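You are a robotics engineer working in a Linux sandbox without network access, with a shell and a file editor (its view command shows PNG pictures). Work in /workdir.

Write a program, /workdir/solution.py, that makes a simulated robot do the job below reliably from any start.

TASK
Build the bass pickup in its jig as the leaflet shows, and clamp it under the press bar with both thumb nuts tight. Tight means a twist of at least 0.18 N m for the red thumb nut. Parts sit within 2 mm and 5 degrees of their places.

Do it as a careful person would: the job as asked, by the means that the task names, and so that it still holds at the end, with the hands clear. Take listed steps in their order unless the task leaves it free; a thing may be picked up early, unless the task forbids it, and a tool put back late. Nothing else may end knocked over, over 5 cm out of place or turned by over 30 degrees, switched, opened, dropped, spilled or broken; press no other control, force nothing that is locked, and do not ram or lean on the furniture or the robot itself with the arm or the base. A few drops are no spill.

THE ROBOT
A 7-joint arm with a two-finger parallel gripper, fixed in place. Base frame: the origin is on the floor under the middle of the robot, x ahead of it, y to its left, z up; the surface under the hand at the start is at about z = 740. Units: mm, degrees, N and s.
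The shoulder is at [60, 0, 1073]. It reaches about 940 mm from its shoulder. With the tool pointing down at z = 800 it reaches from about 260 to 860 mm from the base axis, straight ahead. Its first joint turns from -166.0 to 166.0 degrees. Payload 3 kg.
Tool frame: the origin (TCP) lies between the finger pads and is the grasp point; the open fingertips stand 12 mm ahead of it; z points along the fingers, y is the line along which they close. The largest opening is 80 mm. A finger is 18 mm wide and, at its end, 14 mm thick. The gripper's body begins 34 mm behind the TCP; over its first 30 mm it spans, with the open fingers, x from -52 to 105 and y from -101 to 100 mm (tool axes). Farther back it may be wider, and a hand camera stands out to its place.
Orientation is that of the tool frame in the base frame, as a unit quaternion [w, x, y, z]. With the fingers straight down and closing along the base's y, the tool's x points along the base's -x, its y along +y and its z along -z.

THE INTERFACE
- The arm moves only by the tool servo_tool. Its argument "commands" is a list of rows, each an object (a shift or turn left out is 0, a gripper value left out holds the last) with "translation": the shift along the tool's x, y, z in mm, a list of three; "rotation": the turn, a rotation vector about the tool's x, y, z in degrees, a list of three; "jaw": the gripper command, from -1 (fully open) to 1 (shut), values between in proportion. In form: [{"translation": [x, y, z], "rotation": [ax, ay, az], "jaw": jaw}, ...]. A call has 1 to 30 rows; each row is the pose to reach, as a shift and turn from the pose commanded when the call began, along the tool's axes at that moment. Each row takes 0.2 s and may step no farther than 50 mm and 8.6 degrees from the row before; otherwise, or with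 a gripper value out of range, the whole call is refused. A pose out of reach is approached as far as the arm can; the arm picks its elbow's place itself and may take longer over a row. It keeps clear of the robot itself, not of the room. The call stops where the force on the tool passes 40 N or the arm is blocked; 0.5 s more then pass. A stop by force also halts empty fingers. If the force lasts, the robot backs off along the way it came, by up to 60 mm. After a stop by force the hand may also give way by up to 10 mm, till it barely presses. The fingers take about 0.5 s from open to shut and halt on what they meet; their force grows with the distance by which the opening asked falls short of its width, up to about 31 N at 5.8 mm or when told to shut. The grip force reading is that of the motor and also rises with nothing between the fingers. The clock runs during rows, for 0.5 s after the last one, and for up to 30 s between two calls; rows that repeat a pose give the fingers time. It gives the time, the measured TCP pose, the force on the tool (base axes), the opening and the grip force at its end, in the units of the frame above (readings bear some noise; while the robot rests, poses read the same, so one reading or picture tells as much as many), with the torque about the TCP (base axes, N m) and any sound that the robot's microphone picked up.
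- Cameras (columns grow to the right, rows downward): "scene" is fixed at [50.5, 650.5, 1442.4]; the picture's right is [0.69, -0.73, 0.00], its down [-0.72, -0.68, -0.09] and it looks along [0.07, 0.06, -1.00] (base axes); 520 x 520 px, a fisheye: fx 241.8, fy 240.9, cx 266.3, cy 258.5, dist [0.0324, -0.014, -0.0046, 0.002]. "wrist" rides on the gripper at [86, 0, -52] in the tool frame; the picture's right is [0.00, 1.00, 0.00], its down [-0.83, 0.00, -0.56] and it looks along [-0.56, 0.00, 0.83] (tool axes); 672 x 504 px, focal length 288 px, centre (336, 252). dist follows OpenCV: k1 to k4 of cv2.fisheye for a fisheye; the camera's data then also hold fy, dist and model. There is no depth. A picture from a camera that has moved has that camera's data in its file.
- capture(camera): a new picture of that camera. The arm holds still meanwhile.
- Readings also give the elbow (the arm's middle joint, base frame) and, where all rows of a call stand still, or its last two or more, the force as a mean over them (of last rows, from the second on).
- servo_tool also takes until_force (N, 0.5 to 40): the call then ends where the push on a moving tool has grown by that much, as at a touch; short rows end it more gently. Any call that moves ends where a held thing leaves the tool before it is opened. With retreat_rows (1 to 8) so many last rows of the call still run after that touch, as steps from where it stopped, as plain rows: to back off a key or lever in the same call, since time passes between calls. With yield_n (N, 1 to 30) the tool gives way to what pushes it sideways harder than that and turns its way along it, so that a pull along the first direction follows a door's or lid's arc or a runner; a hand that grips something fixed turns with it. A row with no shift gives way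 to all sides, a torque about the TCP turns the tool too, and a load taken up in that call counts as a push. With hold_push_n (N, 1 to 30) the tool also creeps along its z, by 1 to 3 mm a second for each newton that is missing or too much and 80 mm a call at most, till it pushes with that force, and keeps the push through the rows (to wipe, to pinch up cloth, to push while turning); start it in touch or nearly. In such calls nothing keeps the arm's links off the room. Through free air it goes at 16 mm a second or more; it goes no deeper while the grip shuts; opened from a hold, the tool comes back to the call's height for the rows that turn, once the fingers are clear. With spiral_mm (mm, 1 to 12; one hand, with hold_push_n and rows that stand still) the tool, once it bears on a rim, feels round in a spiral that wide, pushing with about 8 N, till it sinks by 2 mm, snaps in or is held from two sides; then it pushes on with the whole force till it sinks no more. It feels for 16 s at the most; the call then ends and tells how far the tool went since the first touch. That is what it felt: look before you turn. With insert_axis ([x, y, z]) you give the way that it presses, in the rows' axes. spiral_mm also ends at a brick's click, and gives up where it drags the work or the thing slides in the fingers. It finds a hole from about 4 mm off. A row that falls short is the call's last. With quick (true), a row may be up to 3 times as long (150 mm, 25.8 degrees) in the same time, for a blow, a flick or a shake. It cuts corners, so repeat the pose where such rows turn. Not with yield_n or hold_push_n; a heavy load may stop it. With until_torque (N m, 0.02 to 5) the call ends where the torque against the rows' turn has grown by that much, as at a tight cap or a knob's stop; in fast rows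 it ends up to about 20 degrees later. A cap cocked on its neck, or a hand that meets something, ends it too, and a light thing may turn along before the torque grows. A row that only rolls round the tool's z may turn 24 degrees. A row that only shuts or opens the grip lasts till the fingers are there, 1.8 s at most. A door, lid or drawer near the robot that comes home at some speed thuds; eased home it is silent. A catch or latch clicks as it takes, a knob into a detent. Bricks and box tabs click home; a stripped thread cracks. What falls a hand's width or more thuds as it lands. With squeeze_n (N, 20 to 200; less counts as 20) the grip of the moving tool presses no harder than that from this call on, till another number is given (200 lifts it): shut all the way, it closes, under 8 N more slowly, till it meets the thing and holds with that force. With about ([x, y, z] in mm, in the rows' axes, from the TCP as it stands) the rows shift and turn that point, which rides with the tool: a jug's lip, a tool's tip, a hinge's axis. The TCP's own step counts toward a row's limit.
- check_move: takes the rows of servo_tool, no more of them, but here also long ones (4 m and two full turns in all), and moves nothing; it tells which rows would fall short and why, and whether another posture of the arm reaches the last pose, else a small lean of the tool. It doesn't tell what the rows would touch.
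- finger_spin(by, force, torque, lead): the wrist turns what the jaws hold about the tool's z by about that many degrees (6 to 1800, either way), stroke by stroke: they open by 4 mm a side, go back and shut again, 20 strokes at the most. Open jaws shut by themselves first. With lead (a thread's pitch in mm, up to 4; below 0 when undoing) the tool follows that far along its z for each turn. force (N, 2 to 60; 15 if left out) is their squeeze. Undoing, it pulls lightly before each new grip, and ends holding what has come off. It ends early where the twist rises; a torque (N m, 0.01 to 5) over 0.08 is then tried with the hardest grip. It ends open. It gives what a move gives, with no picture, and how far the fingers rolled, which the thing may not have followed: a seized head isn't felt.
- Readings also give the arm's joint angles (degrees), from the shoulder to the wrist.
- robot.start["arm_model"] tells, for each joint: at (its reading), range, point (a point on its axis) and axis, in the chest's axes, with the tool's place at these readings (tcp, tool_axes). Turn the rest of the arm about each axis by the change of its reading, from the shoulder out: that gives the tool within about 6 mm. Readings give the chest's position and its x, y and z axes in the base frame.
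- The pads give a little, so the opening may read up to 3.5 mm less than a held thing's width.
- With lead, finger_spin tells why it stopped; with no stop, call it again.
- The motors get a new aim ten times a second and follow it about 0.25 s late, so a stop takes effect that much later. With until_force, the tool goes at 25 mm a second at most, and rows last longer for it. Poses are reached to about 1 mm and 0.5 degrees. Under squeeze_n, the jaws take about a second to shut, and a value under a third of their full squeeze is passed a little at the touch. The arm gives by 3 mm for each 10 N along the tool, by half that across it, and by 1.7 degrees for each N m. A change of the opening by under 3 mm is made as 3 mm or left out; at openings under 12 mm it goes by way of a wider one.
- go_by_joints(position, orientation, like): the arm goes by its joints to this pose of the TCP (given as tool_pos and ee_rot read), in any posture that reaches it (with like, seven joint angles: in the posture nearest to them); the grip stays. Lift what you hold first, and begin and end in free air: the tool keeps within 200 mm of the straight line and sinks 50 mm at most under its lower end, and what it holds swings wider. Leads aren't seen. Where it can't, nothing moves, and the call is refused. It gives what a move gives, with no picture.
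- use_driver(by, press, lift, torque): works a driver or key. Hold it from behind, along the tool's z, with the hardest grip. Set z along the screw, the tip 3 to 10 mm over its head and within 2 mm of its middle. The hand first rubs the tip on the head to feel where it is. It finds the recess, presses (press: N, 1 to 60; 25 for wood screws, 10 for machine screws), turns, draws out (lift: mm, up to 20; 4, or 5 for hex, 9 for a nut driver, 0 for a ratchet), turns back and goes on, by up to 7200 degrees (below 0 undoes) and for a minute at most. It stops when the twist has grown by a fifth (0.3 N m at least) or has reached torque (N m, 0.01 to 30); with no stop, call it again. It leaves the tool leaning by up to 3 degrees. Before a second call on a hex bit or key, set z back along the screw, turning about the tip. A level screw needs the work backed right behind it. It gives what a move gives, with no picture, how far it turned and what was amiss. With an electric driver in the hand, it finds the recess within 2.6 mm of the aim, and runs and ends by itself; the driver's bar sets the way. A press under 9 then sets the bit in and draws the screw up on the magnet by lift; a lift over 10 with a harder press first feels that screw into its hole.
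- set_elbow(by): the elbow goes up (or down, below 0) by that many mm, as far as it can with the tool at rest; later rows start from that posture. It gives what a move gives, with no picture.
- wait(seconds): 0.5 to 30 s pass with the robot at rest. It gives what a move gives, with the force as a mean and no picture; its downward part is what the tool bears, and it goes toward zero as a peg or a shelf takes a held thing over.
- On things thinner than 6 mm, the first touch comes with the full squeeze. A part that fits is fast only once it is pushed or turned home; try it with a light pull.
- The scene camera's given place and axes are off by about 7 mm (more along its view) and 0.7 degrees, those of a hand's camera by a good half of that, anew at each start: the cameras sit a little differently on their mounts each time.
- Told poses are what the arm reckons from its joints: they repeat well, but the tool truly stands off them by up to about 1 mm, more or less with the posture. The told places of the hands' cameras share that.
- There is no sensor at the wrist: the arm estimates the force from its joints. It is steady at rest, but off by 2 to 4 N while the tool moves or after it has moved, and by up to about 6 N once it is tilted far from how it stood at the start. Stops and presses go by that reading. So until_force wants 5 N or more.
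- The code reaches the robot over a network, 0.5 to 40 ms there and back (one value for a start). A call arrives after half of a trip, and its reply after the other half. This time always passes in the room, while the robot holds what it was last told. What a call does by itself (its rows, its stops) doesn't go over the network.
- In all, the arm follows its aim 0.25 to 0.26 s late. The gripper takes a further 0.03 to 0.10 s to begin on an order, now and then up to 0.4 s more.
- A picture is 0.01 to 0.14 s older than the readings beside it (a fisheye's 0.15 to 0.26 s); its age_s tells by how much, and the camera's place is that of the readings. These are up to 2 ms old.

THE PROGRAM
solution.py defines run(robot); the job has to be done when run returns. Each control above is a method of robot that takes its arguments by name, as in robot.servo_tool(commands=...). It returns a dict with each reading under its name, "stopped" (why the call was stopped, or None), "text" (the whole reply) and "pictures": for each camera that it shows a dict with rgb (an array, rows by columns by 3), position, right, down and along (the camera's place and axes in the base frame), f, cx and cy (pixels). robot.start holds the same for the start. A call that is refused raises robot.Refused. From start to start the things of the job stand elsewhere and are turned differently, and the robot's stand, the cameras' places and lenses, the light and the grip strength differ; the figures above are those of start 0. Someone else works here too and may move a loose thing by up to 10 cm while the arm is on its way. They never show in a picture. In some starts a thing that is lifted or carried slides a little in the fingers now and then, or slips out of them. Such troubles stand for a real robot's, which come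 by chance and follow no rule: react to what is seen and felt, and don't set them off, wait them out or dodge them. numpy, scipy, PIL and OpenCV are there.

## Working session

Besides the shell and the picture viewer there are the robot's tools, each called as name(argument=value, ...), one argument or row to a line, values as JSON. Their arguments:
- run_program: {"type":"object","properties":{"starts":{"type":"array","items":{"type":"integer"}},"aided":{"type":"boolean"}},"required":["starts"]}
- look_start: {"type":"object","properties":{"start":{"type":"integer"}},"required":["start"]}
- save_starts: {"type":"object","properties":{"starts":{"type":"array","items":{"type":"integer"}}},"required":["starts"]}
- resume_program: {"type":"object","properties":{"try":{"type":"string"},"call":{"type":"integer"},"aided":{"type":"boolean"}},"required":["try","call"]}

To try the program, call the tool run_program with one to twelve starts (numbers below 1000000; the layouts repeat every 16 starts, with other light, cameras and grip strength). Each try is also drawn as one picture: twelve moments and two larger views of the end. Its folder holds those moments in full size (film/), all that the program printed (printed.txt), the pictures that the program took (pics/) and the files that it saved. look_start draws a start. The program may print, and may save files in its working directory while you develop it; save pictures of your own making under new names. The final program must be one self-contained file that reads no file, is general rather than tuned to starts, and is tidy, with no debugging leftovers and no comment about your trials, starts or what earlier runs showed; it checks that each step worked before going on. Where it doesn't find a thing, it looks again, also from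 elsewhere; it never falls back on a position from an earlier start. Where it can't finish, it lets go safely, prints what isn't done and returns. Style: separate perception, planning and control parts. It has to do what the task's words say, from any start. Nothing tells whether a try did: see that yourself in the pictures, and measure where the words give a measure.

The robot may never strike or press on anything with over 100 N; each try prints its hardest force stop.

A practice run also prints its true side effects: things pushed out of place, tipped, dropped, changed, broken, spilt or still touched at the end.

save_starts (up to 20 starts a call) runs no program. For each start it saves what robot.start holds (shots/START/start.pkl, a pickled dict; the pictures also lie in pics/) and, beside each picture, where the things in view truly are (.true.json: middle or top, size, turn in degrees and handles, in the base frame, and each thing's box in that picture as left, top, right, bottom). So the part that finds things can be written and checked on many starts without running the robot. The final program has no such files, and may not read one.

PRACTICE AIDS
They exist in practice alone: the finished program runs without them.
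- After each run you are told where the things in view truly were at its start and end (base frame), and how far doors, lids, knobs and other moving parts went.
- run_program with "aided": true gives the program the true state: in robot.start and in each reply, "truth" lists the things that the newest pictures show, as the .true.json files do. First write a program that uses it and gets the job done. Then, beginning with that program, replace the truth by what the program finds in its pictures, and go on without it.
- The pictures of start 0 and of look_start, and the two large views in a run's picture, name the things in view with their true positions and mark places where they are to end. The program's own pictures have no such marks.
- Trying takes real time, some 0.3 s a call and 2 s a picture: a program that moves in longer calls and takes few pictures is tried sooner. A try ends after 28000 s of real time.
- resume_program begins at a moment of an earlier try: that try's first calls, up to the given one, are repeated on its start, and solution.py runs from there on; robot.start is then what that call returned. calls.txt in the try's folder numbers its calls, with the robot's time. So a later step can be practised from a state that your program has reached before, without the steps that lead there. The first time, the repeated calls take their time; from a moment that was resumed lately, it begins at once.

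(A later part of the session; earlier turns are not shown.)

```bash
cd /workdir; cat src/25_things.py src/50_arm.py
```

```text
@dataclass
class Appearance:
    """One way in which a kind of thing shows from afar."""
    shape: Shape
    tint: tuple                   # ranges of its top's brightness, redness and yellowness, as log ratios to the bench
    outline: Shape = None         # what stands for it in the search, where that is not its own shape
    within: np.ndarray = field(default_factory=shift)   # its pose in the frame of that outline
    least_score: float = 0.25
    contrast: tuple = BRIGHTER


APPEARANCES = [Appearance(HOLDER, ((0.4, 1.2), (0.05, 0.3), (0.15, 0.45))),
               Appearance(COVER, ((0.5, 1.6), (-0.12, 0.12), (-0.1, 0.25))),
               Appearance(BAR, ((-0.3, 0.7), (0.15, 0.6), (0.05, 0.4))),
               Appearance(PLATE, ((0.1, 1.6), (-0.15, 0.3), (0.1, 0.9))),
               Appearance(REST, ((0.3, 1.0), (0.05, 0.3), (0.15, 0.45))),
               Appearance(NUT, ((-0.4, 0.8), (0.4, 1.5), (-0.1, 0.3))),
               Appearance(COIL, ((-0.8, 0.4), (-0.1, 0.12), (-0.1, 0.12))),
               Appearance(COIL_ON_EDGE, ((-0.6, 1.4), (0.2, 1.2), (0.1, 0.9)), least_score=0.55, contrast=REDDER),
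               Appearance(MAGNET, ((-0.3, 1.6), (-0.1, 0.1), (-0.1, 0.12)), LYING_MAGNET, ON_ITS_SIDE, least_score=0.5),
               Appearance(MAGNET, ((0.1, 1.6), (-0.1, 0.1), (-0.1, 0.12)), STANDING_MAGNET)]
STOCK = {COIL.name: 2, MAGNET.name: 8, NUT.name: 2}       # of all else there is one
BENCH_AREA = np.array([[-100.0, -620.0], [1020.0, 940.0]])


def has_tint(shape, tint, pose, views, solids):
    """Whether the top of a thing at this pose has that tint."""
    samples = [found for found in (colours(shape, pose, view, solids) for view in views) if found]
    if not samples:
        return False
    red, green, blue = np.median([np.log(np.median(top, 0) + 10) - np.log(np.median(ring, 0) + 10)
                                  for top, ring in samples], axis=0)
    return all(low < value < high for value, (low, high) in zip(((red + green + blue) / 3, red - green, green - blue), tint))


def resting_spread(shape, pose, spread):
    """How far a thing at rest may be off along its six axes, if it may be off by spread along the bench."""
    if tilt_of(pose) > 80:
        return 0.3, spread, spread, 3 * spread, 0, 0
    spin = 0 if shape.round else spread * max(1, 43 / shape.half[0])
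    return (spread, spread, 1, 1.5, 1, spin) if tilt_of(pose) > 3 else (spread, spread, 0.3, 0, 0, spin)


def fit_resting(shape, guess, views, solids):
    """Fits a thing that lies flat on the bench or, where that fits much better, propped up on something."""
    flat = fit_pose(shape, guess, views, resting_spread(shape, guess, 1.5), solids)
    if shape.round or shape not in PARTS or flat.quality > 0.8:
        return flat
    fits = []
    for way in (heading(angle)[:2] for angle in range(0, 360, 45)):
        raised = guess @ shift(z=7) @ turn(*way * math.degrees(7 / (np.abs(way) @ shape.half[::-1])))
        fit = fit_pose(shape, raised, views, (2, 2, 2, 3, 2, 2), solids)
        heights = apply(fit.pose, corners(slab(*shape.half, 0, 0)))[:, 2] - guess[2, 3]
        if abs(heights.min()) < 2.5 and np.ptp(heights) > 8:
            fits.append(fit)
    best = max(fits, key=lambda fit: fit.quality, default=flat)
    return best if best.quality > flat.quality + 0.15 else flat


def has_room(thing, others):
    """Whether the core of the thing lies outside all the others."""
    core = [(thing.pose, slab(*thing.shape.half / 2, 0.5, thing.shape.height))]
    return Room(core).clearance(Room(solids_of(others))) > 0


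def find_things(appearance, views, area, foot_z, others, count):
    """Up to count things of this appearance in the area, the clearest first, none of them inside one of the others."""
    found, outline = [], appearance.outline or appearance.shape
    for score, guess in likely_poses(outline, views, area, foot_z, 3 * count + 20, appearance.contrast):
        if score < appearance.least_score or len(found) == count:
            break
        solids = solids_of(others + found)
        near = best_views(views, outline, guess, 3, solids)
        plain_to_see = score > appearance.least_score + 0.27          # glare can wash the tint out
        if len(near) > 1 and radius_of(guess) > 300 and (plain_to_see or has_tint(outline, appearance.tint, guess, near, solids)):
            fit = fit_resting(outline, guess, near, solids)
            thing = Thing(appearance.shape, fit.pose @ appearance.within)
            if fit.quality > 0.35 and has_room(thing, others + found):
                found.append(thing)
    return found


def find_stray(appearance, views, area, table_z, others):
    """A part of this appearance that has come to rest on other things rather than on the bench, or None.

    A magnet lies flat on one broad top. A larger part may lie across several, at any height and aslant.
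    """
    outline = MAGNET_OUTLINE if appearance.outline is LYING_MAGNET else appearance.outline or appearance.shape
    solids, best, best_merit = solids_of(others), None, 1.1
    room = Room(solids)
    if appearance.shape is MAGNET:
        tops = (2 * room.middles[:, 2] - room.lowest)[room.halves[:, :2].min(1) > 8]
        heights, count = np.unique(np.round(tops[tops < table_z + 55])), 100
        spread = (1.2, 1.2, 0.5, 0, 0, 0) if outline.round else (1.2, 1.2, 1, 0, 2, 4)
        beneath, crown = slab(1, 1, -1.5, 0), slab(*0.7 * outline.half, 0.4 * outline.height, outline.height)
    else:
        heights, count, spread = table_z + np.arange(4, 58, 6), 3, (1.5, 1.5, 2.5, 5, 4, 2)
        beneath, crown = slab(*0.8 * outline.half, -10, 0), slab(5, 5, outline.height - 0.5, outline.height)
    for foot_z in heights:
        for score, guess in likely_poses(outline, views, area, foot_z, count, appearance.contrast):
            if score < 0.22 or Room([(guess, beneath)]).clearance(room) > 0 or Room([(guess, crown)]).clearance(room) < -3:
                continue
            near = best_views(views, outline, guess, 4, solids)
            fit = fit_pose(outline, guess, near, spread, solids)
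            if len(near) > 1 and score + fit.quality > best_merit and Room([(fit.pose, crown)]).clearance(room) > 0.5:
                best, best_merit = Thing(appearance.shape, fit.pose @ appearance.within), score + fit.quality
    return best


def least_quality(shape):
    """The quality of a fit from close by that tells a thing is there. Much of a magnet is as dark as the bench."""
    return 0.18 if shape is MAGNET else 0.3


def fit_hold(held, view, sway):
    """How a part lies in the tool frame, or None if the view doesn't show it. It may have slid or swivelled."""
    shape, spin = held.shape, 0 if held.shape.round else 0.8
    near = fit_pose(shape, view.tool @ held.pose, [view], (0.8 * sway, 0.4, 0.3 * sway, 0.7 * sway, 1.2 * sway, spin))
    fits = [fit_pose(shape, view.tool @ shift(z=6) @ turn(y=angle) @ shift(z=-6) @ held.pose, [view], (2.5, 0.5, 2.5, 2, 3, spin))
            for angle in (0, 8, -8, 16, -16, 26, -26) if near.quality < 0.65]
    best = max([near] + fits, key=lambda fit: fit.quality + 0.15 * (fit is near))
    return inverse(view.tool) @ best.pose if best.quality > least_quality(shape) else None


class Bench:
    """What is known of the things on the bench."""

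    def __init__(self, jig, leaflet):
        self.jig = Thing(JIG, facing_like(jig, turn(z=bearing_of(jig) + 45)))
        self.table_z = jig[2, 3] - JIG_HEIGHT
        self.fixed, self.built, self.loose = [self.jig, leaflet], [], []

    def things(self, without=None):
        return [thing for thing in self.fixed + self.built + self.loose if thing is not without]

    def lying_about(self, shape):
        return [thing for thing in self.loose if thing.shape.name == shape.name]

    def missing(self, shape):
        return STOCK.get(shape.name, 1) - sum(thing.shape.name == shape.name for thing in self.things())

    def outline(self):
        """A polygon that is sure to lie on the bench, since things stand at all its corners."""
        feet = [apply(thing.pose, corners(thing.shape.boxes[0]))[:, :2] for thing in [self.jig] + self.loose]
        return cv2.convexHull(np.vstack(feet).astype(np.float32))

    def refit(self, thing, views, spread=2.0):
        """Sharpens a thing's pose from these views. Tells whether it may be there: whether it shows, or would be hidden."""
        shape, solids = thing.shape, solids_of(self.things(thing))
        near = best_views(views, shape, thing.pose, 3, solids)
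        fit = fit_pose(shape, thing.pose, near, resting_spread(shape, thing.pose, spread), solids)
        if fit.quality > least_quality(shape):
            thing.pose = fit.pose
        return fit.quality > least_quality(shape) or not near

    def update(self, views, area):
        """Finds the loose things in the area anew, as far as the views show it. A holder may be hidden, but stays."""
        shown = [thing for thing in self.loose if np.all((thing.pose[:2, 3] > area[0]) & (thing.pose[:2, 3] < area[1]))
                 and best_views(views, thing.shape, thing.pose, 1)]
        self.loose = [thing for thing in self.loose if thing not in shown]
        for appearance in APPEARANCES:
            if self.missing(appearance.shape):
                self.loose += find_things(appearance, views, area, self.table_z, self.things(), self.missing(appearance.shape))
        for thing in shown:
            if self.missing(thing.shape) and (thing.shape not in PARTS or has_room(thing, self.things()) and self.refit(thing, views, 1.0)):
                self.loose.append(thing)

    def add_strays(self, views, area):
        """Looks in the area for missing parts that lie on top of other things."""
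        for appearance in APPEARANCES:
            if appearance.shape in PARTS and self.missing(appearance.shape):
                self.loose += filter(None, [find_stray(appearance, views, area, self.table_z, self.things())])

    def on_top_of_something(self, thing):
        return lowest_point(thing.solids()) > self.table_z + 3


# ======================================================================================================================
# Control
# ======================================================================================================================

class Setback(Exception):
    """A step didn't work; it can be tried again after a look round."""


class Stuck(Exception):
    """The job can't go on."""


STILL = np.zeros(6)
TOUCH_FORCE = 6.0


class Arm:
    """Moves the hand and keeps its latest readings."""

    def __init__(self, robot):
        self.robot, self.camera = robot, Camera()
        self.read(robot.start)

    def read(self, reply):
        w, x, y, z = reply['ee_rot']
        self.pose = frame(reply['tool_pos'], Rotation.from_quat([x, y, z, w]).as_matrix())
        self.opening, self.joints = reply['grip_width'], np.array(reply['joint angles'])
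        self.force, self.torque = np.array(reply['contact_force']), np.array(reply['wrist_torque'])
        self.stopped, self.text = reply['stopped'], reply['text']

    def call(self, control, **arguments):
        try:
            return getattr(self.robot, control)(**arguments)
        except self.robot.Refused as refusal:
            raise Setback(f'the robot refused a call ({refusal})') from None

    def look(self):
        return View(self.call('capture', camera='wrist')['pictures']['wrist'], self.pose, self.opening, self.camera)

    def send(self, steps, opening=None, **options):
        """One call, with rows given as steps from where the tool stands."""
        rows = [{'translation': step[:3].tolist(), 'rotation': step[3:].tolist()} for step in np.array(steps, float)]
        if opening is not None:
            for row in rows:
                row['jaw'] = float(np.clip(1 - opening / 40, -1, 1))
        self.read(self.call('servo_tool', commands=rows, **options))

    def follow(self, poses, opening=None, **options):
        """Goes through the poses, a row for each. Tells whether the arm got to the last one."""
        for first in range(0, len(poses), 27):
            part = poses[first:first + 27]
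            part = line(self.pose, part[0], 48)[:-1][:3] + part
            self.send([step_between(self.pose, pose) for pose in part], opening, **options)
            if self.stopped or distance(self.pose, part[-1]) > 12:
                return False
        return True

    def move(self, poses, opening=None):
        """Goes through poses in free air."""
        if poses and not self.follow(poses + poses[-1:], opening):
            raise Setback(f'a move fell short ({self.stopped or "out of reach"})')

    def move_to(self, goal, opening=None, pace=20.0):
        self.move(line(self.pose, goal, pace), opening)

    def settle(self, goal, tolerance=0.5):
        for _ in range(2):
            if distance(self.pose, goal) > tolerance:
                self.move_to(goal)

    def lower(self, depth, pace=1.0, force=TOUCH_FORCE):
        """Goes straight down by depth, or until the hand meets something. Gives how far it is short."""
        goal = shift(z=-depth) @ self.pose
        self.follow(line(self.pose, goal, pace), until_force=force)
        return self.pose[2, 3] - goal[2, 3]

    def rise(self, height, opening=None, pace=10.0):
        self.move_to(shift(z=height) @ self.pose, opening, pace)

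    def set_opening(self, opening):
        self.send([STILL] * 3, opening)

    def holds(self, shape):
        """Whether the shut fingers stand far enough apart for such a part. The pads give a little."""
        return self.opening > 2 * shape.half[1] - 6

    def downward(self):
        return (-self.pose[2, :3]).tolist()

    def feel_for_hole(self):
        self.send([STILL] * 2, hold_push_n=8, spiral_mm=3, insert_axis=self.downward())

    def slide(self, poses):
        """Goes through the poses while it presses down."""
        return self.follow(poses, hold_push_n=8, insert_axis=self.downward())

    def spin(self, torque):
        """Runs a nut down its thread for some turns. Tells whether its twist rose."""
        self.read(self.call('finger_spin', by=1440, force=15, torque=torque, lead=1.0))
        return self.stopped is not None

    def twists(self, angle):
        """Turns the hand clockwise by this angle in six steps. Gives the twist that it reads after each."""
        readings = []
        for _ in range(6):
            self.send([np.r_[0, 0, 0, 0, 0, angle / 6]] * 2)
            readings.append(self.torque[2])
        return readings

    def raise_elbow(self):
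        """Puts the elbow back up, as planning takes it to be."""
        if abs(self.joints[2]) > 22:
            self.read(self.call('set_elbow', by=300))
```

```bash
cd /workdir; cat src/30_reach.py src/40_plan.py
```

```text
# ======================================================================================================================
# Planning
# ======================================================================================================================

SHOULDER = np.array([60.0, 0.0, 1073.0])
UPPER_ARM, FOREARM, ELBOW_OFFSET = 316.0, 384.0, 82.5
WRIST_BEHIND, WRIST_ASIDE = 207.0, 88.0
POINT_DOWN = turn(y=180)
ROW_SHIFT, ROW_TURN = 40.0, 7.5   # the longest steps that a row is given


def pointing_down(position, yaw=0.0, lean=0.0):
    """A tool pose. The camera looks toward yaw; lean swings the fingers that way too."""
    return level(*position, yaw) @ turn(y=-lean) @ POINT_DOWN


def looking_at(point, yaw, lean, away):
    """The tool pose that has this point in the middle of the picture, that far from the camera."""
    tool = pointing_down((0, 0, 0), yaw, lean)
    return shift(*(point - apply(tool @ CAMERA_MOUNT, (0, 0, away)))) @ tool


def radius_of(pose):
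    return math.dist(pose[:2, 3], SHOULDER[:2])


def bearing_of(pose):
    return math.degrees(math.atan2(pose[1, 3] - SHOULDER[1], pose[0, 3] - SHOULDER[0]))


def around_base(bearing, radius, z):
    return np.r_[SHOULDER[:2], z] + radius * heading(bearing)


def arm_joints(tool, slack=2.0):
    """The joint angles for a tool pose with the elbow straight up, or None where the arm doesn't get there at ease."""
    upper, fore = math.hypot(UPPER_ARM, ELBOW_OFFSET), math.hypot(FOREARM, ELBOW_OFFSET)
    along, forearm = tool[:3, 2], turn(z=bearing_of(tool)) @ turn(y=90)
    for _ in range(6):
        x, y, z = along @ forearm[:3, :3]
        twist = math.atan(x * y / (x * x + 0.02))
        bend = math.atan2(x * math.cos(twist) + y * math.sin(twist), z)
        hand = forearm @ turn(z=math.degrees(twist)) @ turn(y=math.degrees(bend))
        wrist = tool[:3, 3] - WRIST_BEHIND * along + WRIST_ASIDE * hand[:3, 0] - SHOULDER
        span = min(max(math.hypot(*wrist), 100), upper + fore - 1e-6)
        swing, slope = math.atan2(wrist[1], wrist[0]), math.atan2(math.hypot(*wrist[:2]), wrist[2])
        lift = slope - math.acos((upper ** 2 + span ** 2 - fore ** 2) / (2 * upper * span)) - math.asin(ELBOW_OFFSET / upper)
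        dip = slope + math.acos((fore ** 2 + span ** 2 - upper ** 2) / (2 * fore * span)) + math.asin(ELBOW_OFFSET / fore)
        forearm = turn(z=math.degrees(swing)) @ turn(y=math.degrees(dip))
    joints = np.r_[np.degrees([swing, lift, 0, dip - lift, twist, bend]), wrap(yaw_of(inverse(hand) @ tool) + 45) - 45]
    at_ease = (span < upper + fore - slack and joints[1] < 96 and joints[3] < 171 and hand[:3, 2] @ along > 0.97
               and -28 < joints[5] < 160 and -195 < joints[6] < 105)
    return joints if at_ease else None


def to_polar(tool):
    """A tool pose as the arm likes to move: bearing, radius, height, lean sideways, lean inward, spin."""
    local = turn(z=-bearing_of(tool)) @ tool @ POINT_DOWN
    lean = unit(np.cross([0, 0, 1], local[:3, 2])) * tilt_of(local)
    spin = yaw_of(turn(*-lean) @ local)
    return np.array([bearing_of(tool), radius_of(tool), tool[2, 3], lean[0], lean[1], wrap(spin - 45) + 45])


def from_polar(polar):
    return level(*around_base(*polar[:3]), polar[0]) @ turn(*polar[3:5]) @ turn(z=polar[5]) @ POINT_DOWN


def line(a, b, pace=ROW_SHIFT):
    """Poses on the straight way from a to b, at most pace apart."""
    step = step_between(a, b)
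    count = max(1, math.ceil(np.linalg.norm(step[:3]) / pace), math.ceil(np.linalg.norm(step[3:]) / ROW_TURN))
    return [nudged(a, step * k / count) for k in range(1, count + 1)]


def sweep(a, b, pace=ROW_SHIFT):
    """Poses on the way round the base from a to b, both in polar form."""
    change = b - a
    length = np.linalg.norm([math.radians(change[0]) * max(a[1], b[1]), change[1], change[2]])
    angle = abs(change[0] + change[5]) + np.linalg.norm(change[3:5]) + abs(change[0]) * 0.3
    count = math.ceil(max(length / pace, angle / ROW_TURN) - 1e-6)
    return [from_polar(a + change * k / count) for k in range(1, count + 1)]


# How high above a part's foot the fingers end when it is taken to be fitted: low enough to hold it, high enough to
# set it in between its neighbours.
GRIP_HEIGHT = {PLATE: 0.6, COIL: 9.0, COIL_ON_EDGE: 9.0, MAGNET: 11.0, COVER: 6.0, BAR: 3.0, NUT: 4.5}
LEANS = (0, 10, -10, 20, -20, 28, -28, 35, -35, 45, -45)
LEAST_GAP = 1.5
ROOMY = 9.0                       # a wider gap than this is no better
MOST_LEAN = 31.0                  # leaning farther toward the camera, the hand would set it on the bench
NEAR = 220.0                      # parts this near to one that can't be got at are cleared away
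SAFE_HEIGHT = 27.0                # above the bench, a hand passes over any loose thing, wherever it has been put
CARRY_HEIGHT = SAFE_HEIGHT + 2
CARRY_PACE = 25.0                 # the longest step of a row with a part in the fingers


@dataclass
class Grasp:
    tool: np.ndarray              # in the part's frame
    opening: float


def finger_edge(point, yaw, lean):
    """The tool pose at which the lowest edge of the fingertips lies at this point."""
    return pointing_down(point, yaw, lean) @ shift(-9 * np.sign(lean), 0, -FINGERTIP)


def grip(shape, height, offset=0.0, lean=0.0, roll=0.0, spare=14.0):
    """A grasp across a part, at offset along it, whose fingers end at this height over its foot."""
    opening = 2 * shape.half[1] + spare
    tool = shift(offset) @ turn(x=roll) @ pointing_down((0, 0, 0), 0, lean) @ shift(z=6 - FINGERTIP)
    return Grasp(shift(z=height - lowest_point(hand_solids(tool, opening)[:2])) @ tool, opening)


@functools.cache
def fitting_grips(shape):
    """(drawback, grasp) pairs that are upright and near the middle, as fitting the part needs them."""
    return [(abs(x) + (14 - spare) / 2, grip(shape, GRIP_HEIGHT[shape], x, spare=spare))
            for x in (0, -3, 3) for spare in (14, 7)]


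@functools.cache
def moving_grips(shape, propped):
    """(drawback, grasp) pairs that are good enough to carry the part elsewhere."""
    if shape is PLATE:
        heights, leans, rolls = (-1.5 if propped else GRIP_HEIGHT[PLATE],), (0,), (0,)
    elif shape.round:
        heights, leans, rolls = (2.5, 7.0, shape.height - 5), LEANS, (0, -24, 24) if shape is MAGNET else (0,)
    else:
        most = math.degrees((shape.height - 6) / (2 * shape.half[1] + 22))
        heights, leans, rolls = (1.5, 5.0), LEANS, (0, -most / 2, most / 2, -most, most)
    offsets = (0, -4, 4) if shape.round else np.linspace(-1, 1, 7) * min(shape.half[0] - 12, 50)
    choices = [((abs(x) + abs(roll) * 2.7) / (1 if shape.round else 8) + abs(lean) / 4 + (14 - spare) / 2 + height / 8,
                grip(shape, height, x, lean, roll, spare))
               for height, x, lean, roll, spare in itertools.product(heights, offsets, leans, rolls, (14, 7))]
    return [(drawback, grasp) for drawback, grasp in choices
            if apply(grasp.tool, (0, 0, 6))[2] < max(shape.height + 1.5, 8)
            and max(lowest_point([finger]) for finger in hand_solids(grasp.tool, 2 * shape.half[1])[:2]) < max(shape.height - 4, 1)]


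@functools.cache
def righting_grips():
    """(drawback, grasp) pairs for a fallen magnet, with the hand leaning along it far enough to stand it up."""
    return [((14 - spare) / 2 + 2 * height,
             Grasp(inverse(ON_ITS_SIDE) @ finger_edge((4.5, 0, height), 0, -49), 2 * MAGNET.half[1] + spare))
            for spare in (14, 7) for height in (0.8, 2.4)]


@functools.cache
def fallen_grips(angles):
    """(drawback, grasp) pairs that carry a fallen magnet elsewhere: by its sides at angle 0, else by its rims or ends."""
    grips = []
    for angle, lean, height, x, spare in itertools.product(angles, LEANS[:7], (0.8, 2.4), np.arange(-9, 10, 1.5), (14, 7)):
        along, across = np.abs(heading(angle)[:2])
        tool = inverse(ON_ITS_SIDE) @ turn(z=angle) @ finger_edge((x - 9 * np.sign(lean), 0, height), 0, lean)
        aside, _, depth = apply(inverse(tool), (0, 0, MAGNET.height / 2))
        if depth < FINGERTIP - 1.7 and abs(aside) < (9.1 if max(along, across) > 0.96 else 6.5) and (angle == 0 or spare == 7):
            grips.append((abs(x) + abs(lean) / 4 + 2 * height + (14 - spare) / 2, Grasp(tool, 19 * across + 9.5 * along + spare)))
    return grips


def upright_grips(thing, table_z):
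    """(drawback, grasp) pairs for a propped-up part with the hand upright, where its raised edge is still on the pad."""
    shape, flat = thing.shape, level(*thing.pose[:2, 3], table_z, yaw_of(thing.pose))
    grips = [(2 + abs(x) / 8 + (14 - spare) / 2, grip(shape, 0.6, x, spare=spare))
             for x in np.linspace(-1, 1, 9) * max(0, shape.half[0] - 12) for spare in (14, 7)]
    return [(drawback, Grasp(inverse(thing.pose) @ flat @ grasp.tool, grasp.opening)) for drawback, grasp in grips
            if apply(thing.pose, [(grasp.tool[0, 3], side * shape.half[1], 0) for side in SIDES])[:, 2].max() < table_z + 17]


def alike(thing, tool):
    """The tool poses, in the part's frame, that grip it in the same way as this one."""
    if thing.fallen:
        return [tool, END_FOR_END @ tool]
    if thing.shape.round:
        return [turn(z=yaw) @ tool for yaw in range(0, 360, 15)]
    return [tool, tool @ turn(z=180)]


def as_gripped(thing, tool):
    """The part in the tool frame, once the pads have centred it and turned it square to them."""
    hold = inverse(tool) @ thing.pose
    if thing.fallen:
        hold = shift(y=-apply(hold, (0, 0, MAGNET.height / 2))[1]) @ hold
        return Thing(MAGNET, hold if hold[1, 1] > 0 else hold @ END_FOR_END)
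    up = hold[:3, 2]
    along = unit(np.cross([0, 1, 0], up))
    between_pads = apply(hold, np.clip(apply(inverse(hold), (0, 0, 6)), 0, thing.shape.height) * [0, 0, 1])
    return Thing(thing.shape, frame(hold[:3, 3] - between_pads * [0, 1, 0], np.c_[along, np.cross(up, along), up]))


def held_crosswise(held):
    return held.shape is MAGNET and abs(held.pose[1, 2]) > 0.15


def release_poses(held):
    """How a held part is let go over a level spot, and how it then comes to rest.

    A part that is a little aslant settles by itself. A magnet that the hand can't lean far enough for is laid down.
    """
    beyond = math.degrees(math.atan2(held.pose[2, 0], -held.pose[2, 2])) % 360 - MOST_LEAN
    aslant = shift()
    if held.shape is MAGNET and 15 < beyond < 120 or held_crosswise(held):
        return ON_ITS_SIDE, ON_ITS_SIDE
    if held.shape is MAGNET and 0 < beyond <= 15:
        aslant = turn(y=beyond)
    if held.shape is PLATE:
        aslant = turn(x=-math.degrees(math.asin(held.pose[1, 2])))
    return shift(z=-lowest_point(Thing(held.shape, aslant).solids())) @ aslant, shift()


def fit_for_fitting(held):
    """Whether a part is held upright, near its middle and high enough to be set into its seat."""
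    tool = inverse(held.pose)
    tips = apply(tool, (0, 0, FINGERTIP))
    return (tilt_of(tool @ POINT_DOWN) < 4 and abs(tips[0]) < 5.5
            and GRIP_HEIGHT[held.shape] - (1.2 if held.shape is PLATE else 2.5) < tips[2] < held.shape.height)


class Planner:
    """Plans moves among the things that stay where they are."""

    def __init__(self, things, table_z):
        self.things, self.table_z = things, table_z
        self.room = Room(solids_of(things))

    def leeway(self, tool, opening):
        """How clear the hand is at this pose, coming from above; below zero where it can't get there."""
        hand = Room(hand_solids(tool, opening))
        if hand.lowest[:2].min() < self.table_z or hand.lowest[2:].min() < self.table_z + 4:
            return -1.0
        gap = hand.clearance(self.room, ROOMY)
        column = (shift(z=height) @ tool for height in np.linspace(0, SAFE_HEIGHT + 3, 4))
        return gap if gap > 0 and -105 < to_polar(tool)[5] < 195 and all(arm_joints(pose) is not None for pose in column) else -1.0

    def best_grasp(self, thing, choices, least=LEAST_GAP):
        """Of these (drawback, grasp) pairs, each turned every way that the part allows, the roomiest, or None."""
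        best, best_merit = None, -math.inf
        for drawback, grasp in sorted(choices, key=lambda choice: choice[0]):
            if best_merit >= ROOMY - drawback - 1:
                break
            for tool in alike(thing, grasp.tool):
                leeway = self.leeway(thing.pose @ tool, grasp.opening)
                merit = leeway - drawback - abs(to_polar(thing.pose @ tool)[5] - 70) / 150
                if leeway >= least and merit > best_merit:
                    best, best_merit = Grasp(tool, grasp.opening), merit
        return best

    def fitting_grasp(self, thing, least=LEAST_GAP):
        """A grasp with which the part can be fitted or, if it is a fallen magnet, stood up. Or None."""
        if thing.fallen:
            return self.best_grasp(thing, righting_grips(), least)
        return self.best_grasp(thing, fitting_grips(thing.shape), least) if tilt_of(thing.pose) < 3 else None

    def moving_grasp(self, thing, least=LEAST_GAP):
        """A grasp with which the part can be carried elsewhere, or None."""
        if thing.fallen:
            return self.best_grasp(thing, fallen_grips((0,)), least) or self.best_grasp(thing, fallen_grips(range(15, 170, 5)), least)
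        if tilt_of(thing.pose) > 3:
            return self.best_grasp(thing, moving_grips(thing.shape, True) + upright_grips(thing, self.table_z), least)
        return self.best_grasp(thing, moving_grips(thing.shape, False), least)

    def lowest_hold(self, held, seat):
        """How high over its seat the held part is when the fingers can go no lower."""
        opening = 2 * held.shape.half[1] + 6
        return next(height for height in np.arange(0, 30, 0.25)
                    if Room(hand_solids(shift(z=height) @ seat @ inverse(held.pose), opening)).clearance(self.room) > 0.5
                    or held.shape is PLATE)

    def height_of(self, tool, solids):
        """How high over the bench the solids, which are given in the tool frame, are at this pose."""
        return lowest_point(riding_with(tool, solids)) - self.table_z

    def passes(self, poses, solids, least):
        """Whether at all the poses the solids are higher than any loose thing, and keep this gap to all things."""
        return all(self.height_of(tool, solids) > SAFE_HEIGHT - 4
                   and Room(riding_with(tool, solids)).clearance(self.room) > least for tool in poses)

    def route(self, start, goal, solids, pace=ROW_SHIFT):
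        """Poses from start to goal: up, round the base and down, if possible with the arm at ease all the way. Or None."""
        def raised(tool):
            polar = to_polar(tool)
            polar[2] += max(0, height - self.height_of(tool, solids))
            return [polar, np.r_[polar[0] + aside * (polar[1] > radius), min(polar[1], radius), polar[2:]]]

        found = None
        gaps, radii, heights = ((5, 0), (1.2, -8), (1.2, 8)), (math.inf, 760, 700, 600, 500), (CARRY_HEIGHT, 45, 75, 130)
        for (least, aside), radius, height, upright in itertools.product(gaps, radii, heights, ((), (2,), (3,), (2, 3))):
            stops = [to_polar(start), *raised(start), *raised(goal)[::-1], to_polar(goal)]
            for k in upright:
                stops[k] = stops[k] * [1, 1, 1, 0, 0, 1]
            legs = [sweep(a, b, 12) for a, b in itertools.pairwise(stops)]
            at_ease = [arm_joints(tool, 0.5) is not None for tool in itertools.chain([start], *legs)]
            easy = at_ease == sorted(at_ease)
            if (easy or found is None) and at_ease[-1] and self.passes(itertools.chain(*legs[1:-1]), solids, least):
                found = [tool for a, b in itertools.pairwise(stops) for tool in sweep(a, b, pace)]
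                if easy:
                    break
        return found

    def low_route(self, start, goal, solids):
        """A route that keeps low until something is in the way, so that a part that slips has not far to fall."""
        way, low = self.route(start, goal, solids, CARRY_PACE), [start]
        for tool in way or ():
            tool = shift(z=CARRY_HEIGHT - self.height_of(tool, solids)) @ tool
            if arm_joints(tool, 0.5) is None or not self.passes(line(low[-1], tool, 12), solids, 7):
                break
            if np.abs(step_between(low[-1], tool)).max() > 1.5:
                low += line(low[-1], tool)
        rest = len(low) > 2 and self.route(low[-2], goal, solids, CARRY_PACE)
        return low[1:-1] + rest if rest else way

    def free_place(self, held, tool, opening, outline, avoiding=()):
        """A near spot within the outline at which the held part can be set down and taken again, or None."""
        released, resting = release_poses(held)
        grid = [level(x, y, self.table_z) for x in range(0, 900, 20) for y in range(-600, 900, 20)
                if cv2.pointPolygonTest(outline, (x, y), True) > 0.5 * held.shape.half[0]]
        for middle in sorted(grid, key=lambda middle: distance(middle, tool)):
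            if (not 400 < radius_of(middle) < 770 or Room([(middle, slab(30, 30, 0, 19))]).clearance(self.room) < 0
                    or any(distance(middle, thing.pose) < NEAR + 30 for thing in avoiding)):
                continue
            spots = [middle @ turn(z=yaw) for yaw in range(0, 360, 30)]
            for spot in sorted(spots, key=lambda spot: np.linalg.norm(step_between(tool @ held.pose, spot @ released)[3:])):
                hand, placed = spot @ released @ inverse(held.pose), Thing(held.shape, spot @ resting)
                rolled = [Thing(held.shape, spot @ turn(z=angle) @ resting) for angle in (-15, 15) if placed.fallen]
                lift = shift(z=max(0, self.table_z + 0.3 - lowest_point(hand_solids(hand, opening)[:2])))
                if (self.leeway(lift @ hand, opening) > 6 and Room(placed.solids()).clearance(self.room) > 15
                        and all(self.fitting_grasp(thing, 8) for thing in [placed] + rolled)):
                    return lift @ spot
        return None

    def slides(self, thing):
        """The ways along which a flat part can slide over the bench, as lists of shifts, the shortest first."""
        def gap(things, move):
            flat = Thing(thing.shape, level(*thing.pose[:2, 3] + move, self.table_z, yaw_of(thing.pose)))
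            return Room(flat.solids()[:1]).clearance(things)

        room = Room(solids_of(other for other in self.things if gap(Room(other.solids()), 0) > -1))
        least = min(5.0, gap(room, 0) - 0.5)
        steps = [step for step in itertools.product((-8, 0, 8), repeat=2) if any(step)]
        queue, reached = [(0.0, [(0, 0)], None)], set()
        while queue:
            cost, way, last = heapq.heappop(queue)
            if way[-1] not in reached and cost < 350:
                reached.add(way[-1])
                beside = gap(room, way[-1])
                if beside > least:
                    if gap(self.room, way[-1]) > 8:
                        yield np.array(way, float)
                    for step in steps:
                        more = math.hypot(*step) + max(0, 12 - beside) + 6 * (step != last)
                        heapq.heappush(queue, (cost + more, way + [(way[-1][0] + step[0], way[-1][1] + step[1])], step))

    def drag(self, thing):
        """Poses for the shut fingertips that slide a flat part to where it can be taken, or None."""
        ways = [way for way in self.slides(thing) if len(way) > 1]
        for grasp_at, least, farthest in ((self.fitting_grasp, 5, 775), (self.moving_grasp, 5, 850), (self.moving_grasp, 3, 850)):
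            tried = []
            for way in ways:
                there = Thing(thing.shape, level(*thing.pose[:2, 3] + way[-1], self.table_z, yaw_of(thing.pose)))
                if radius_of(there.pose) < farthest and all(math.dist(way[-1], end) > len(tried) / 2 for end in tried):
                    tried.append(way[-1])
                    poses = grasp_at(there, least) and self.pressing(thing, way)
                    if poses:
                        return poses
        return None

    def topple(self, thing):
        """Poses for the shut fingertips that draw the top of a coil on its edge sideways until it falls flat, or None."""
        half, height = thing.shape.half[1], thing.shape.height
        for side, yaw in itertools.product(SIDES, (90, -90)):
            flat = Thing(COIL, thing.pose @ shift(y=side * (half + height / 2)))
            poses = [finger_edge(apply(thing.pose, (0, side * (half + 5 + y), height)), yaw_of(thing.pose) + yaw, 0)
                     for y in (0, 22)]
            if (Room(flat.solids()).clearance(self.room) > 5
                    and all(self.leeway(shift(z=2 - height) @ tool, 0) > 2 for tool in poses)):
                return poses
        return None

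    def pressing(self, thing, way):
        """Poses for the shut fingertips on a part's top as it slides that way, with the least lean, or None."""
        offsets = (0,) if thing.shape.round else np.array([0, -0.3, 0.3, -0.55, 0.55]) * thing.shape.half[0]
        for lean, x, yaw in itertools.product(LEANS, offsets, (0, 180, 45, -45, 135, 90)):
            points = apply(thing.pose, (x, 0, thing.shape.height)) + np.pad(way, ((0, 0), (0, 1)))
            poses = [finger_edge(point, bearing_of(thing.pose) + yaw, lean) for point in points]
            if all(self.leeway(shift(z=-1) @ tool, 0) > 2 for tool in poses):
                return poses
        return None


@dataclass
class Move:
    """What to do with a loose part: take it with a grasp, or drag it through some poses."""
    thing: Thing
    grasp: Grasp = None
    poses: list = None


def move_for(bench, things):
    """The easiest move that gets one of these things, or that gets it to where it can be taken. Or None."""
    planners = [(thing, Planner(bench.things(thing), bench.table_z)) for thing in things]
    for thing, planner in planners:
        poses = thing.shape is COIL_ON_EDGE and not bench.on_top_of_something(thing) and planner.topple(thing)
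        if poses:
            return Move(thing, poses=poses)
    for choose, (thing, planner) in itertools.product((Planner.fitting_grasp, Planner.moving_grasp), planners):
        grasp = choose(planner, thing)
        if grasp:
            return Move(thing, grasp=grasp)
    for thing, planner in planners:
        poses = thing.shape not in (MAGNET, COIL_ON_EDGE) and not bench.on_top_of_something(thing) and planner.drag(thing)
        if poses:
            return Move(thing, poses=poses)
    return None


def next_move(bench, shape):
    """The next move toward getting a part of this shape, if need be by clearing its neighbours away. Or None."""
    wanted = sorted(bench.lying_about(shape), key=lambda thing: distance(thing.pose, bench.jig.pose))
    others = sorted((other for other in bench.loose if other.shape in PARTS and other not in wanted),
                    key=lambda other: distance(other.pose, wanted[0].pose))
    strays = [thing for thing in bench.loose if bench.on_top_of_something(thing)]
    groups = [strays, wanted] + [[other] for other in others if distance(other.pose, wanted[0].pose) < NEAR]
    return next(filter(None, (move_for(bench, things) for things in groups)), None)
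```

```bash
cd /workdir; cat /tmp/q.py; cat dev/util.py dev/surv.py dev/dbg.py dev/lg.sh; ls runs
```

```text
import sys; sys.path.insert(0,'dev')
from util import *; m=load_lib(globals())
np.set_printoptions(precision=1,suppress=True,linewidth=200)
cam=Camera(); vs=[load_view(f,cam) for f in sorted(glob.glob('runs/024_start122/v_*.pkl'))]
jig=fit_jig(vs[0]); print(jig.pose[:3,3],jig.quality); jig=jig.pose
views=vs[1:18]
far=best_views(views,JIG,jig,8)
for v in far:
    f=fit_jig(v,jig); s,p=likely_poses(JIG,[v],square(jig[:3,3],30),756.4,1,contrast=(-0.7,0,0.7))[0]
    g=fit_pose(JIG, p, [v], (2, 2, 6, 0.5, 0.5, 2), Thing(JIG, p).solids()[2:])
    print(vs.index(v),round(s,2),round(g.quality,2),round(g.share,2),f is not None)
rough=calibrate(cam,far,jig); print(rough)
if rough is not None:
    facing = facing_like(rough, turn(z=bearing_of(rough) - 90)); yaws = yaw_of(facing) + np.array([-25, 25])
    print([(s,p[:3,3]) for s,p in likely_poses(LEAFLET_FOOT, views, square(apply(facing, (0, 170, 0)), 190), 744, 3, yaws=yaws)])
cv2.imwrite('view/a.png',np.hstack([vs[0].image,far[0].image])[...,::-1].astype(np.uint8))
import glob, pickle, sys, numpy as np, cv2
sys.path.insert(0, '/workdir/dev')
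from sheet import sheet
def source(names=None):
    return ''.join(open(f).read() for f in sorted(glob.glob('/workdir/src/*.py')) if names is None or any(n in f for n in names))
def load_lib(g):
    import types
    m = types.ModuleType('lib'); sys.modules['lib'] = m
    open('/tmp/lib.py', 'w').write(source())
    exec(compile(source(), '/tmp/lib.py', 'exec'), m.__dict__)
    g.update({k: v for k, v in m.__dict__.items() if not k.startswith('__')}); return m
def draw(view, things, scale=3, margin=25, solids=(), gamma=0.8, full=False, text=None):
    import lib
    pts = [lib.Edges(view, s, p, solids).pixels for s, p in things]
    allp = np.vstack(pts) if pts else np.zeros((0, 2))
    if full or not len(allp): lo, hi = np.array([0, 0]), np.array([672, 504])
    else: lo = np.maximum(allp.min(0) - margin, 0).astype(int); hi = np.minimum(allp.max(0) + margin, [672, 504]).astype(int)
    im = cv2.resize((255 * (view.image[lo[1]:hi[1], lo[0]:hi[0]].clip(0, 255) / 255) ** gamma).astype(np.uint8), None, fx=scale, fy=scale, interpolation=cv2.INTER_CUBIC)
    for k, uv in enumerate(pts):
        for a in (uv - lo + 0.5) * scale - 0.5: cv2.circle(im, (int(a[0] * 16), int(a[1] * 16)), int(8 + 5 * scale), [(0, 255, 0), (255, 0, 255), (0, 255, 255)][k % 3], -1, cv2.LINE_AA, 4)
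    if text: cv2.putText(im, text, (3, 14), 0, 0.5, (255, 255, 0), 1, cv2.LINE_AA)
    return im
def load_view(path, camera=None):
    import lib
    d = pickle.load(open(path, 'rb'))
    if 'png' in d: d['rgb'] = cv2.imdecode(d['png'], 1)
    if camera is None:
        camera = lib.Camera(); camera.mount = d['mount']
    return lib.View(d, d['tool'], d['opening'], camera)
import sys,re; sys.path.insert(0,'/workdir/dev')
from util import *; m=load_lib(globals())
np.set_printoptions(precision=1,suppress=True,linewidth=200)
def survey(run):
    """first survey of a run: bench (fixed things only) and the views"""
    first=int(re.search(r'fit (?:refit|look_at_seat) v(\d+)',open(run+'/log.txt').read()).group(1))
    fs=sorted(glob.glob(run+'/v_*.pkl'))[:first+1]; cam=load_view(fs[-1]).camera
    vs=[load_view(f,cam) for f in fs[:-1]]
    for k,v in enumerate(vs): v.n=k
    far=[v for v in vs if v.tool[2,3]>970]; near=[v for v in vs if v.tool[2,3]<=970]
    jig=next(f for f in map(fit_jig,near[::-1]) if f).pose; jig=level(*jig[:2,3],756.3,yaw_of(jig))
    return Bench(jig,find_leaflet(far[-16:],jig,739.9)),far[-16:]
def tint(shape,pose,views,solids):
    s=[f for f in (colours(shape,pose,v,solids) for v in views) if f]
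    if not s: return None
    r,g,b=np.median([np.log(np.median(t,0)+10)-np.log(np.median(q,0)+10) for t,q in s],axis=0); return np.round([(r+g+b)/3,r-g,g-b],2).tolist()
import pickle, re, time, traceback
np.set_printoptions(precision=1, suppress=True, linewidth=220)
_log = open('log.txt', 'w'); _n = [0]; _depth = [0]; _calls = [0]
def log(*a): print(' ' * _depth[0], *a, file=_log, flush=True)
def _short(x):
    if isinstance(x, Thing) and x.fallen: c = x.pose @ inverse(ON_ITS_SIDE); return f'{x.shape.name}_@{c[:3, 3]}/y{yaw_of(c):.0f}/t{tilt_of(c):.0f}'
    if isinstance(x, Thing): return f'{x.shape.name}@{x.pose[:3, 3]}/y{yaw_of(x.pose):.0f}/t{tilt_of(x.pose):.0f}'
    if isinstance(x, Shape): return x.name
    if isinstance(x, Step): return x.shape.name
    if isinstance(x, Grasp): return f'G{x.tool[:3, 3]} y{yaw_of(x.tool @ POINT_DOWN):.0f} t{tilt_of(x.tool @ POINT_DOWN):.0f} o{x.opening:.0f}'
    if isinstance(x, np.ndarray) and x.shape == (4, 4): return str(x[:3, 3])
    if isinstance(x, (float, np.floating)): return f'{x:.2f}' if abs(x) < 1 else f'{x:.1f}'
    if isinstance(x, (list, tuple)): return f'[{len(x)}]'
    if isinstance(x, View): return 'view'
    return str(x)[:30]
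def _wrap(cls, name):
    f = getattr(cls, name)
    def g(self, *a, **k):
        log(f'{name}({", ".join(map(_short, a))}) #{_calls[0]}'); _depth[0] += 1
        try:
            r = f(self, *a, **k)
            if r is not None and not isinstance(r, list): log('->', _short(r))
            return r
        except Exception as e:
            if not hasattr(e, 'told'): e.told = 1; log('!!', repr(e))
            raise
        finally: _depth[0] -= 1
    setattr(cls, name, g)
for _m in 'take_stock look_around search_bench take set_down drag insert seen_in_place screw_on recover fit tighten withdraw find_astray'.split():
    if hasattr(Job, _m): _wrap(Job, _m)
for _m in 'lower feel_for_hole slide spin'.split(): _wrap(Arm, _m)
_settle = Arm.settle
def settle(self, goal, *a, **k):
    before = self.pose; _settle(self, goal, *a, **k)
    if traceback.extract_stack(limit=2)[0].name == 'line_up': log('lined', step_between(goal, before)[[0, 1, 5]], step_between(goal, self.pose)[[0, 1, 3, 4, 5]]); self.lined = goal
Arm.settle = settle
_lower = Arm.lower
def lower(self, *a, **k):
    r = _lower(self, *a, **k)
    if traceback.extract_stack(limit=2)[0].name == 'insert': log('aside', step_between(self.lined, self.pose)[[0, 1, 3, 4, 5]])
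    return r
Arm.lower = lower
_look = Arm.look
def look(self):
    v = _look(self); _calls[0] += 1; v.n = _n[0]; _n[0] += 1
    pickle.dump(dict(png=cv2.imencode('.png', v.image.astype(np.uint8))[1], f=v.focal, cx=v.centre[0] + .5, cy=v.centre[1] + .5, tool=v.tool, opening=v.opening, mount=v.camera.mount), open(f'v_{v.n:03d}.pkl', 'wb'))
    return v
Arm.look = look
_read = Arm.read
def read(self, reply):
    _read(self, reply); _calls[0] += 1 if hasattr(self, 'began') else 0; self.began = 1
    extra = [l for l in self.text.split('\n') if ': [' not in l and not l.startswith(('time_s', 'grip_width', 'gripper_force', 'chest'))]
    if extra or self.stopped: log('   *', f"t{reply['time_s']:.0f}", self.pose[:3, 3], 'F', self.force, 'o', self.opening, str(extra)[:260])
Arm.read = read
_fit = fit_pose
def fit_pose(shape, guess, views, spread, solids=(), search=True):
    r = _fit(shape, guess, views, spread, solids, search)
    who = traceback.extract_stack(limit=2)[0].name
    if who in ('look_at_seat', 'look_at_jig') or (who == 'fit_hold' and (spread[1] < 0.45 or r.quality > 0.6)) or (who == 'refit' and spread[0] > 1.5):
        log(f'fit {who} v{getattr(views[0] if len(views) else 0, "n", -1)} {shape.name} q{r.quality:.2f} s{r.share:.2f}', step_between(guess, r.pose))
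    return r
_update = Bench.update
def update(self, views, area):
    before = list(self.loose); _update(self, views, area)
    same = lambda t, ts: any(u.shape is t.shape and distance(u.pose, t.pose) < 4 for u in ts)
    log('update', [v.n for v in views][::max(1, len(views) - 1)], 'new:', [_short(t) for t in self.loose if not same(t, before)], 'gone:', [_short(t) for t in before if not same(t, self.loose)])
Bench.update = update
_elbow = Arm.raise_elbow
def raise_elbow(self):
    j, p = self.joints, self.pose; _elbow(self)
    if j is not self.joints: log('elbow', j, self.joints, step_between(p, self.pose)[:3])
Arm.raise_elbow = raise_elbow
_run = run
def run(robot):
    t = time.time()
    try: _run(robot)
    except Exception: log(traceback.format_exc()); raise
    finally: print('real time %.0f s, %d calls, %d pictures' % (time.time() - t, _calls[0], _n[0]))
_stray = find_stray
def find_stray(app, views, *a):
    t = time.process_time(); r = _stray(app, views, *a); log('STRAY', app.shape.name, [v.n for v in views], _short(r), f'{time.process_time() - t:.0f}s'); return r
#!/bin/bash
# lg.sh run [from] [to]
sed -e "s/, 'stops so far[^']*'//; s/'stops so far[^']*'\(, \)\?//" runs/$1/log.txt | grep -v "\[\]$\|look_at_jig\|elbow\|far as the arm can: row 1'\]" | sed -e 's/(the readings are from after the stop); the commanded pose is now the measured one//; s/^ *//; s/the force on the tool changed by as much as was asked; the commanded pose now lies on the row.s line, as far along as the tool got/touch/; s/stopped: the twist at the wrist rose to the torque asked for/twist/' | awk '/^->/{printf " %s", $0; next}{printf "\n%s", $0}' | cut -c1-${W:-170} | sed -n "${2:-1},${3:-2000}p"
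002_start0
003_start0
003_start3
004_start0
005_start0
005_start1
005_start2
005_start3
005_start4
005_start5
005_start6
005_start7
006_start10
006_start11
006_start12
006_start13
006_start14
006_start15
006_start8
006_start9
007_start8
008_start8
009_start8
010_start8
011_start8
012_start0
013_start17
013_start18
013_start19
013_start20
014_start17
015_start21
015_start22
015_start23
015_start24
015_start25
015_start26
015_start27
015_start28
015_start29
015_start30
015_start31
015_start32
016_start26
017_start26
018_start33
018_start34
018_start35
018_start36
018_start37
018_start38
018_start39
018_start41
018_start44
018_start45
018_start46
018_start61
019_start62
019_start64
019_start65
019_start66
019_start67
019_start68
019_start69
019_start71
019_start73
019_start76
019_start78
019_start92
020_start1
020_start10
020_start11
020_start15
020_start17
020_start2
020_start3
020_start5
020_start6
020_start8
021_start1
021_start10
021_start11
021_start15
021_start17
021_start2
021_start3
021_start5
021_start6
021_start8
022_start100
022_start101
022_start102
022_start103
022_start104
022_start105
022_start106
022_start107
022_start108
022_start109
022_start110
022_start111
023_start101
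024_start112
024_start113
024_start114
024_start115
024_start116
024_start117
024_start118
024_start119
024_start120
024_start121
024_start122
024_start123
```

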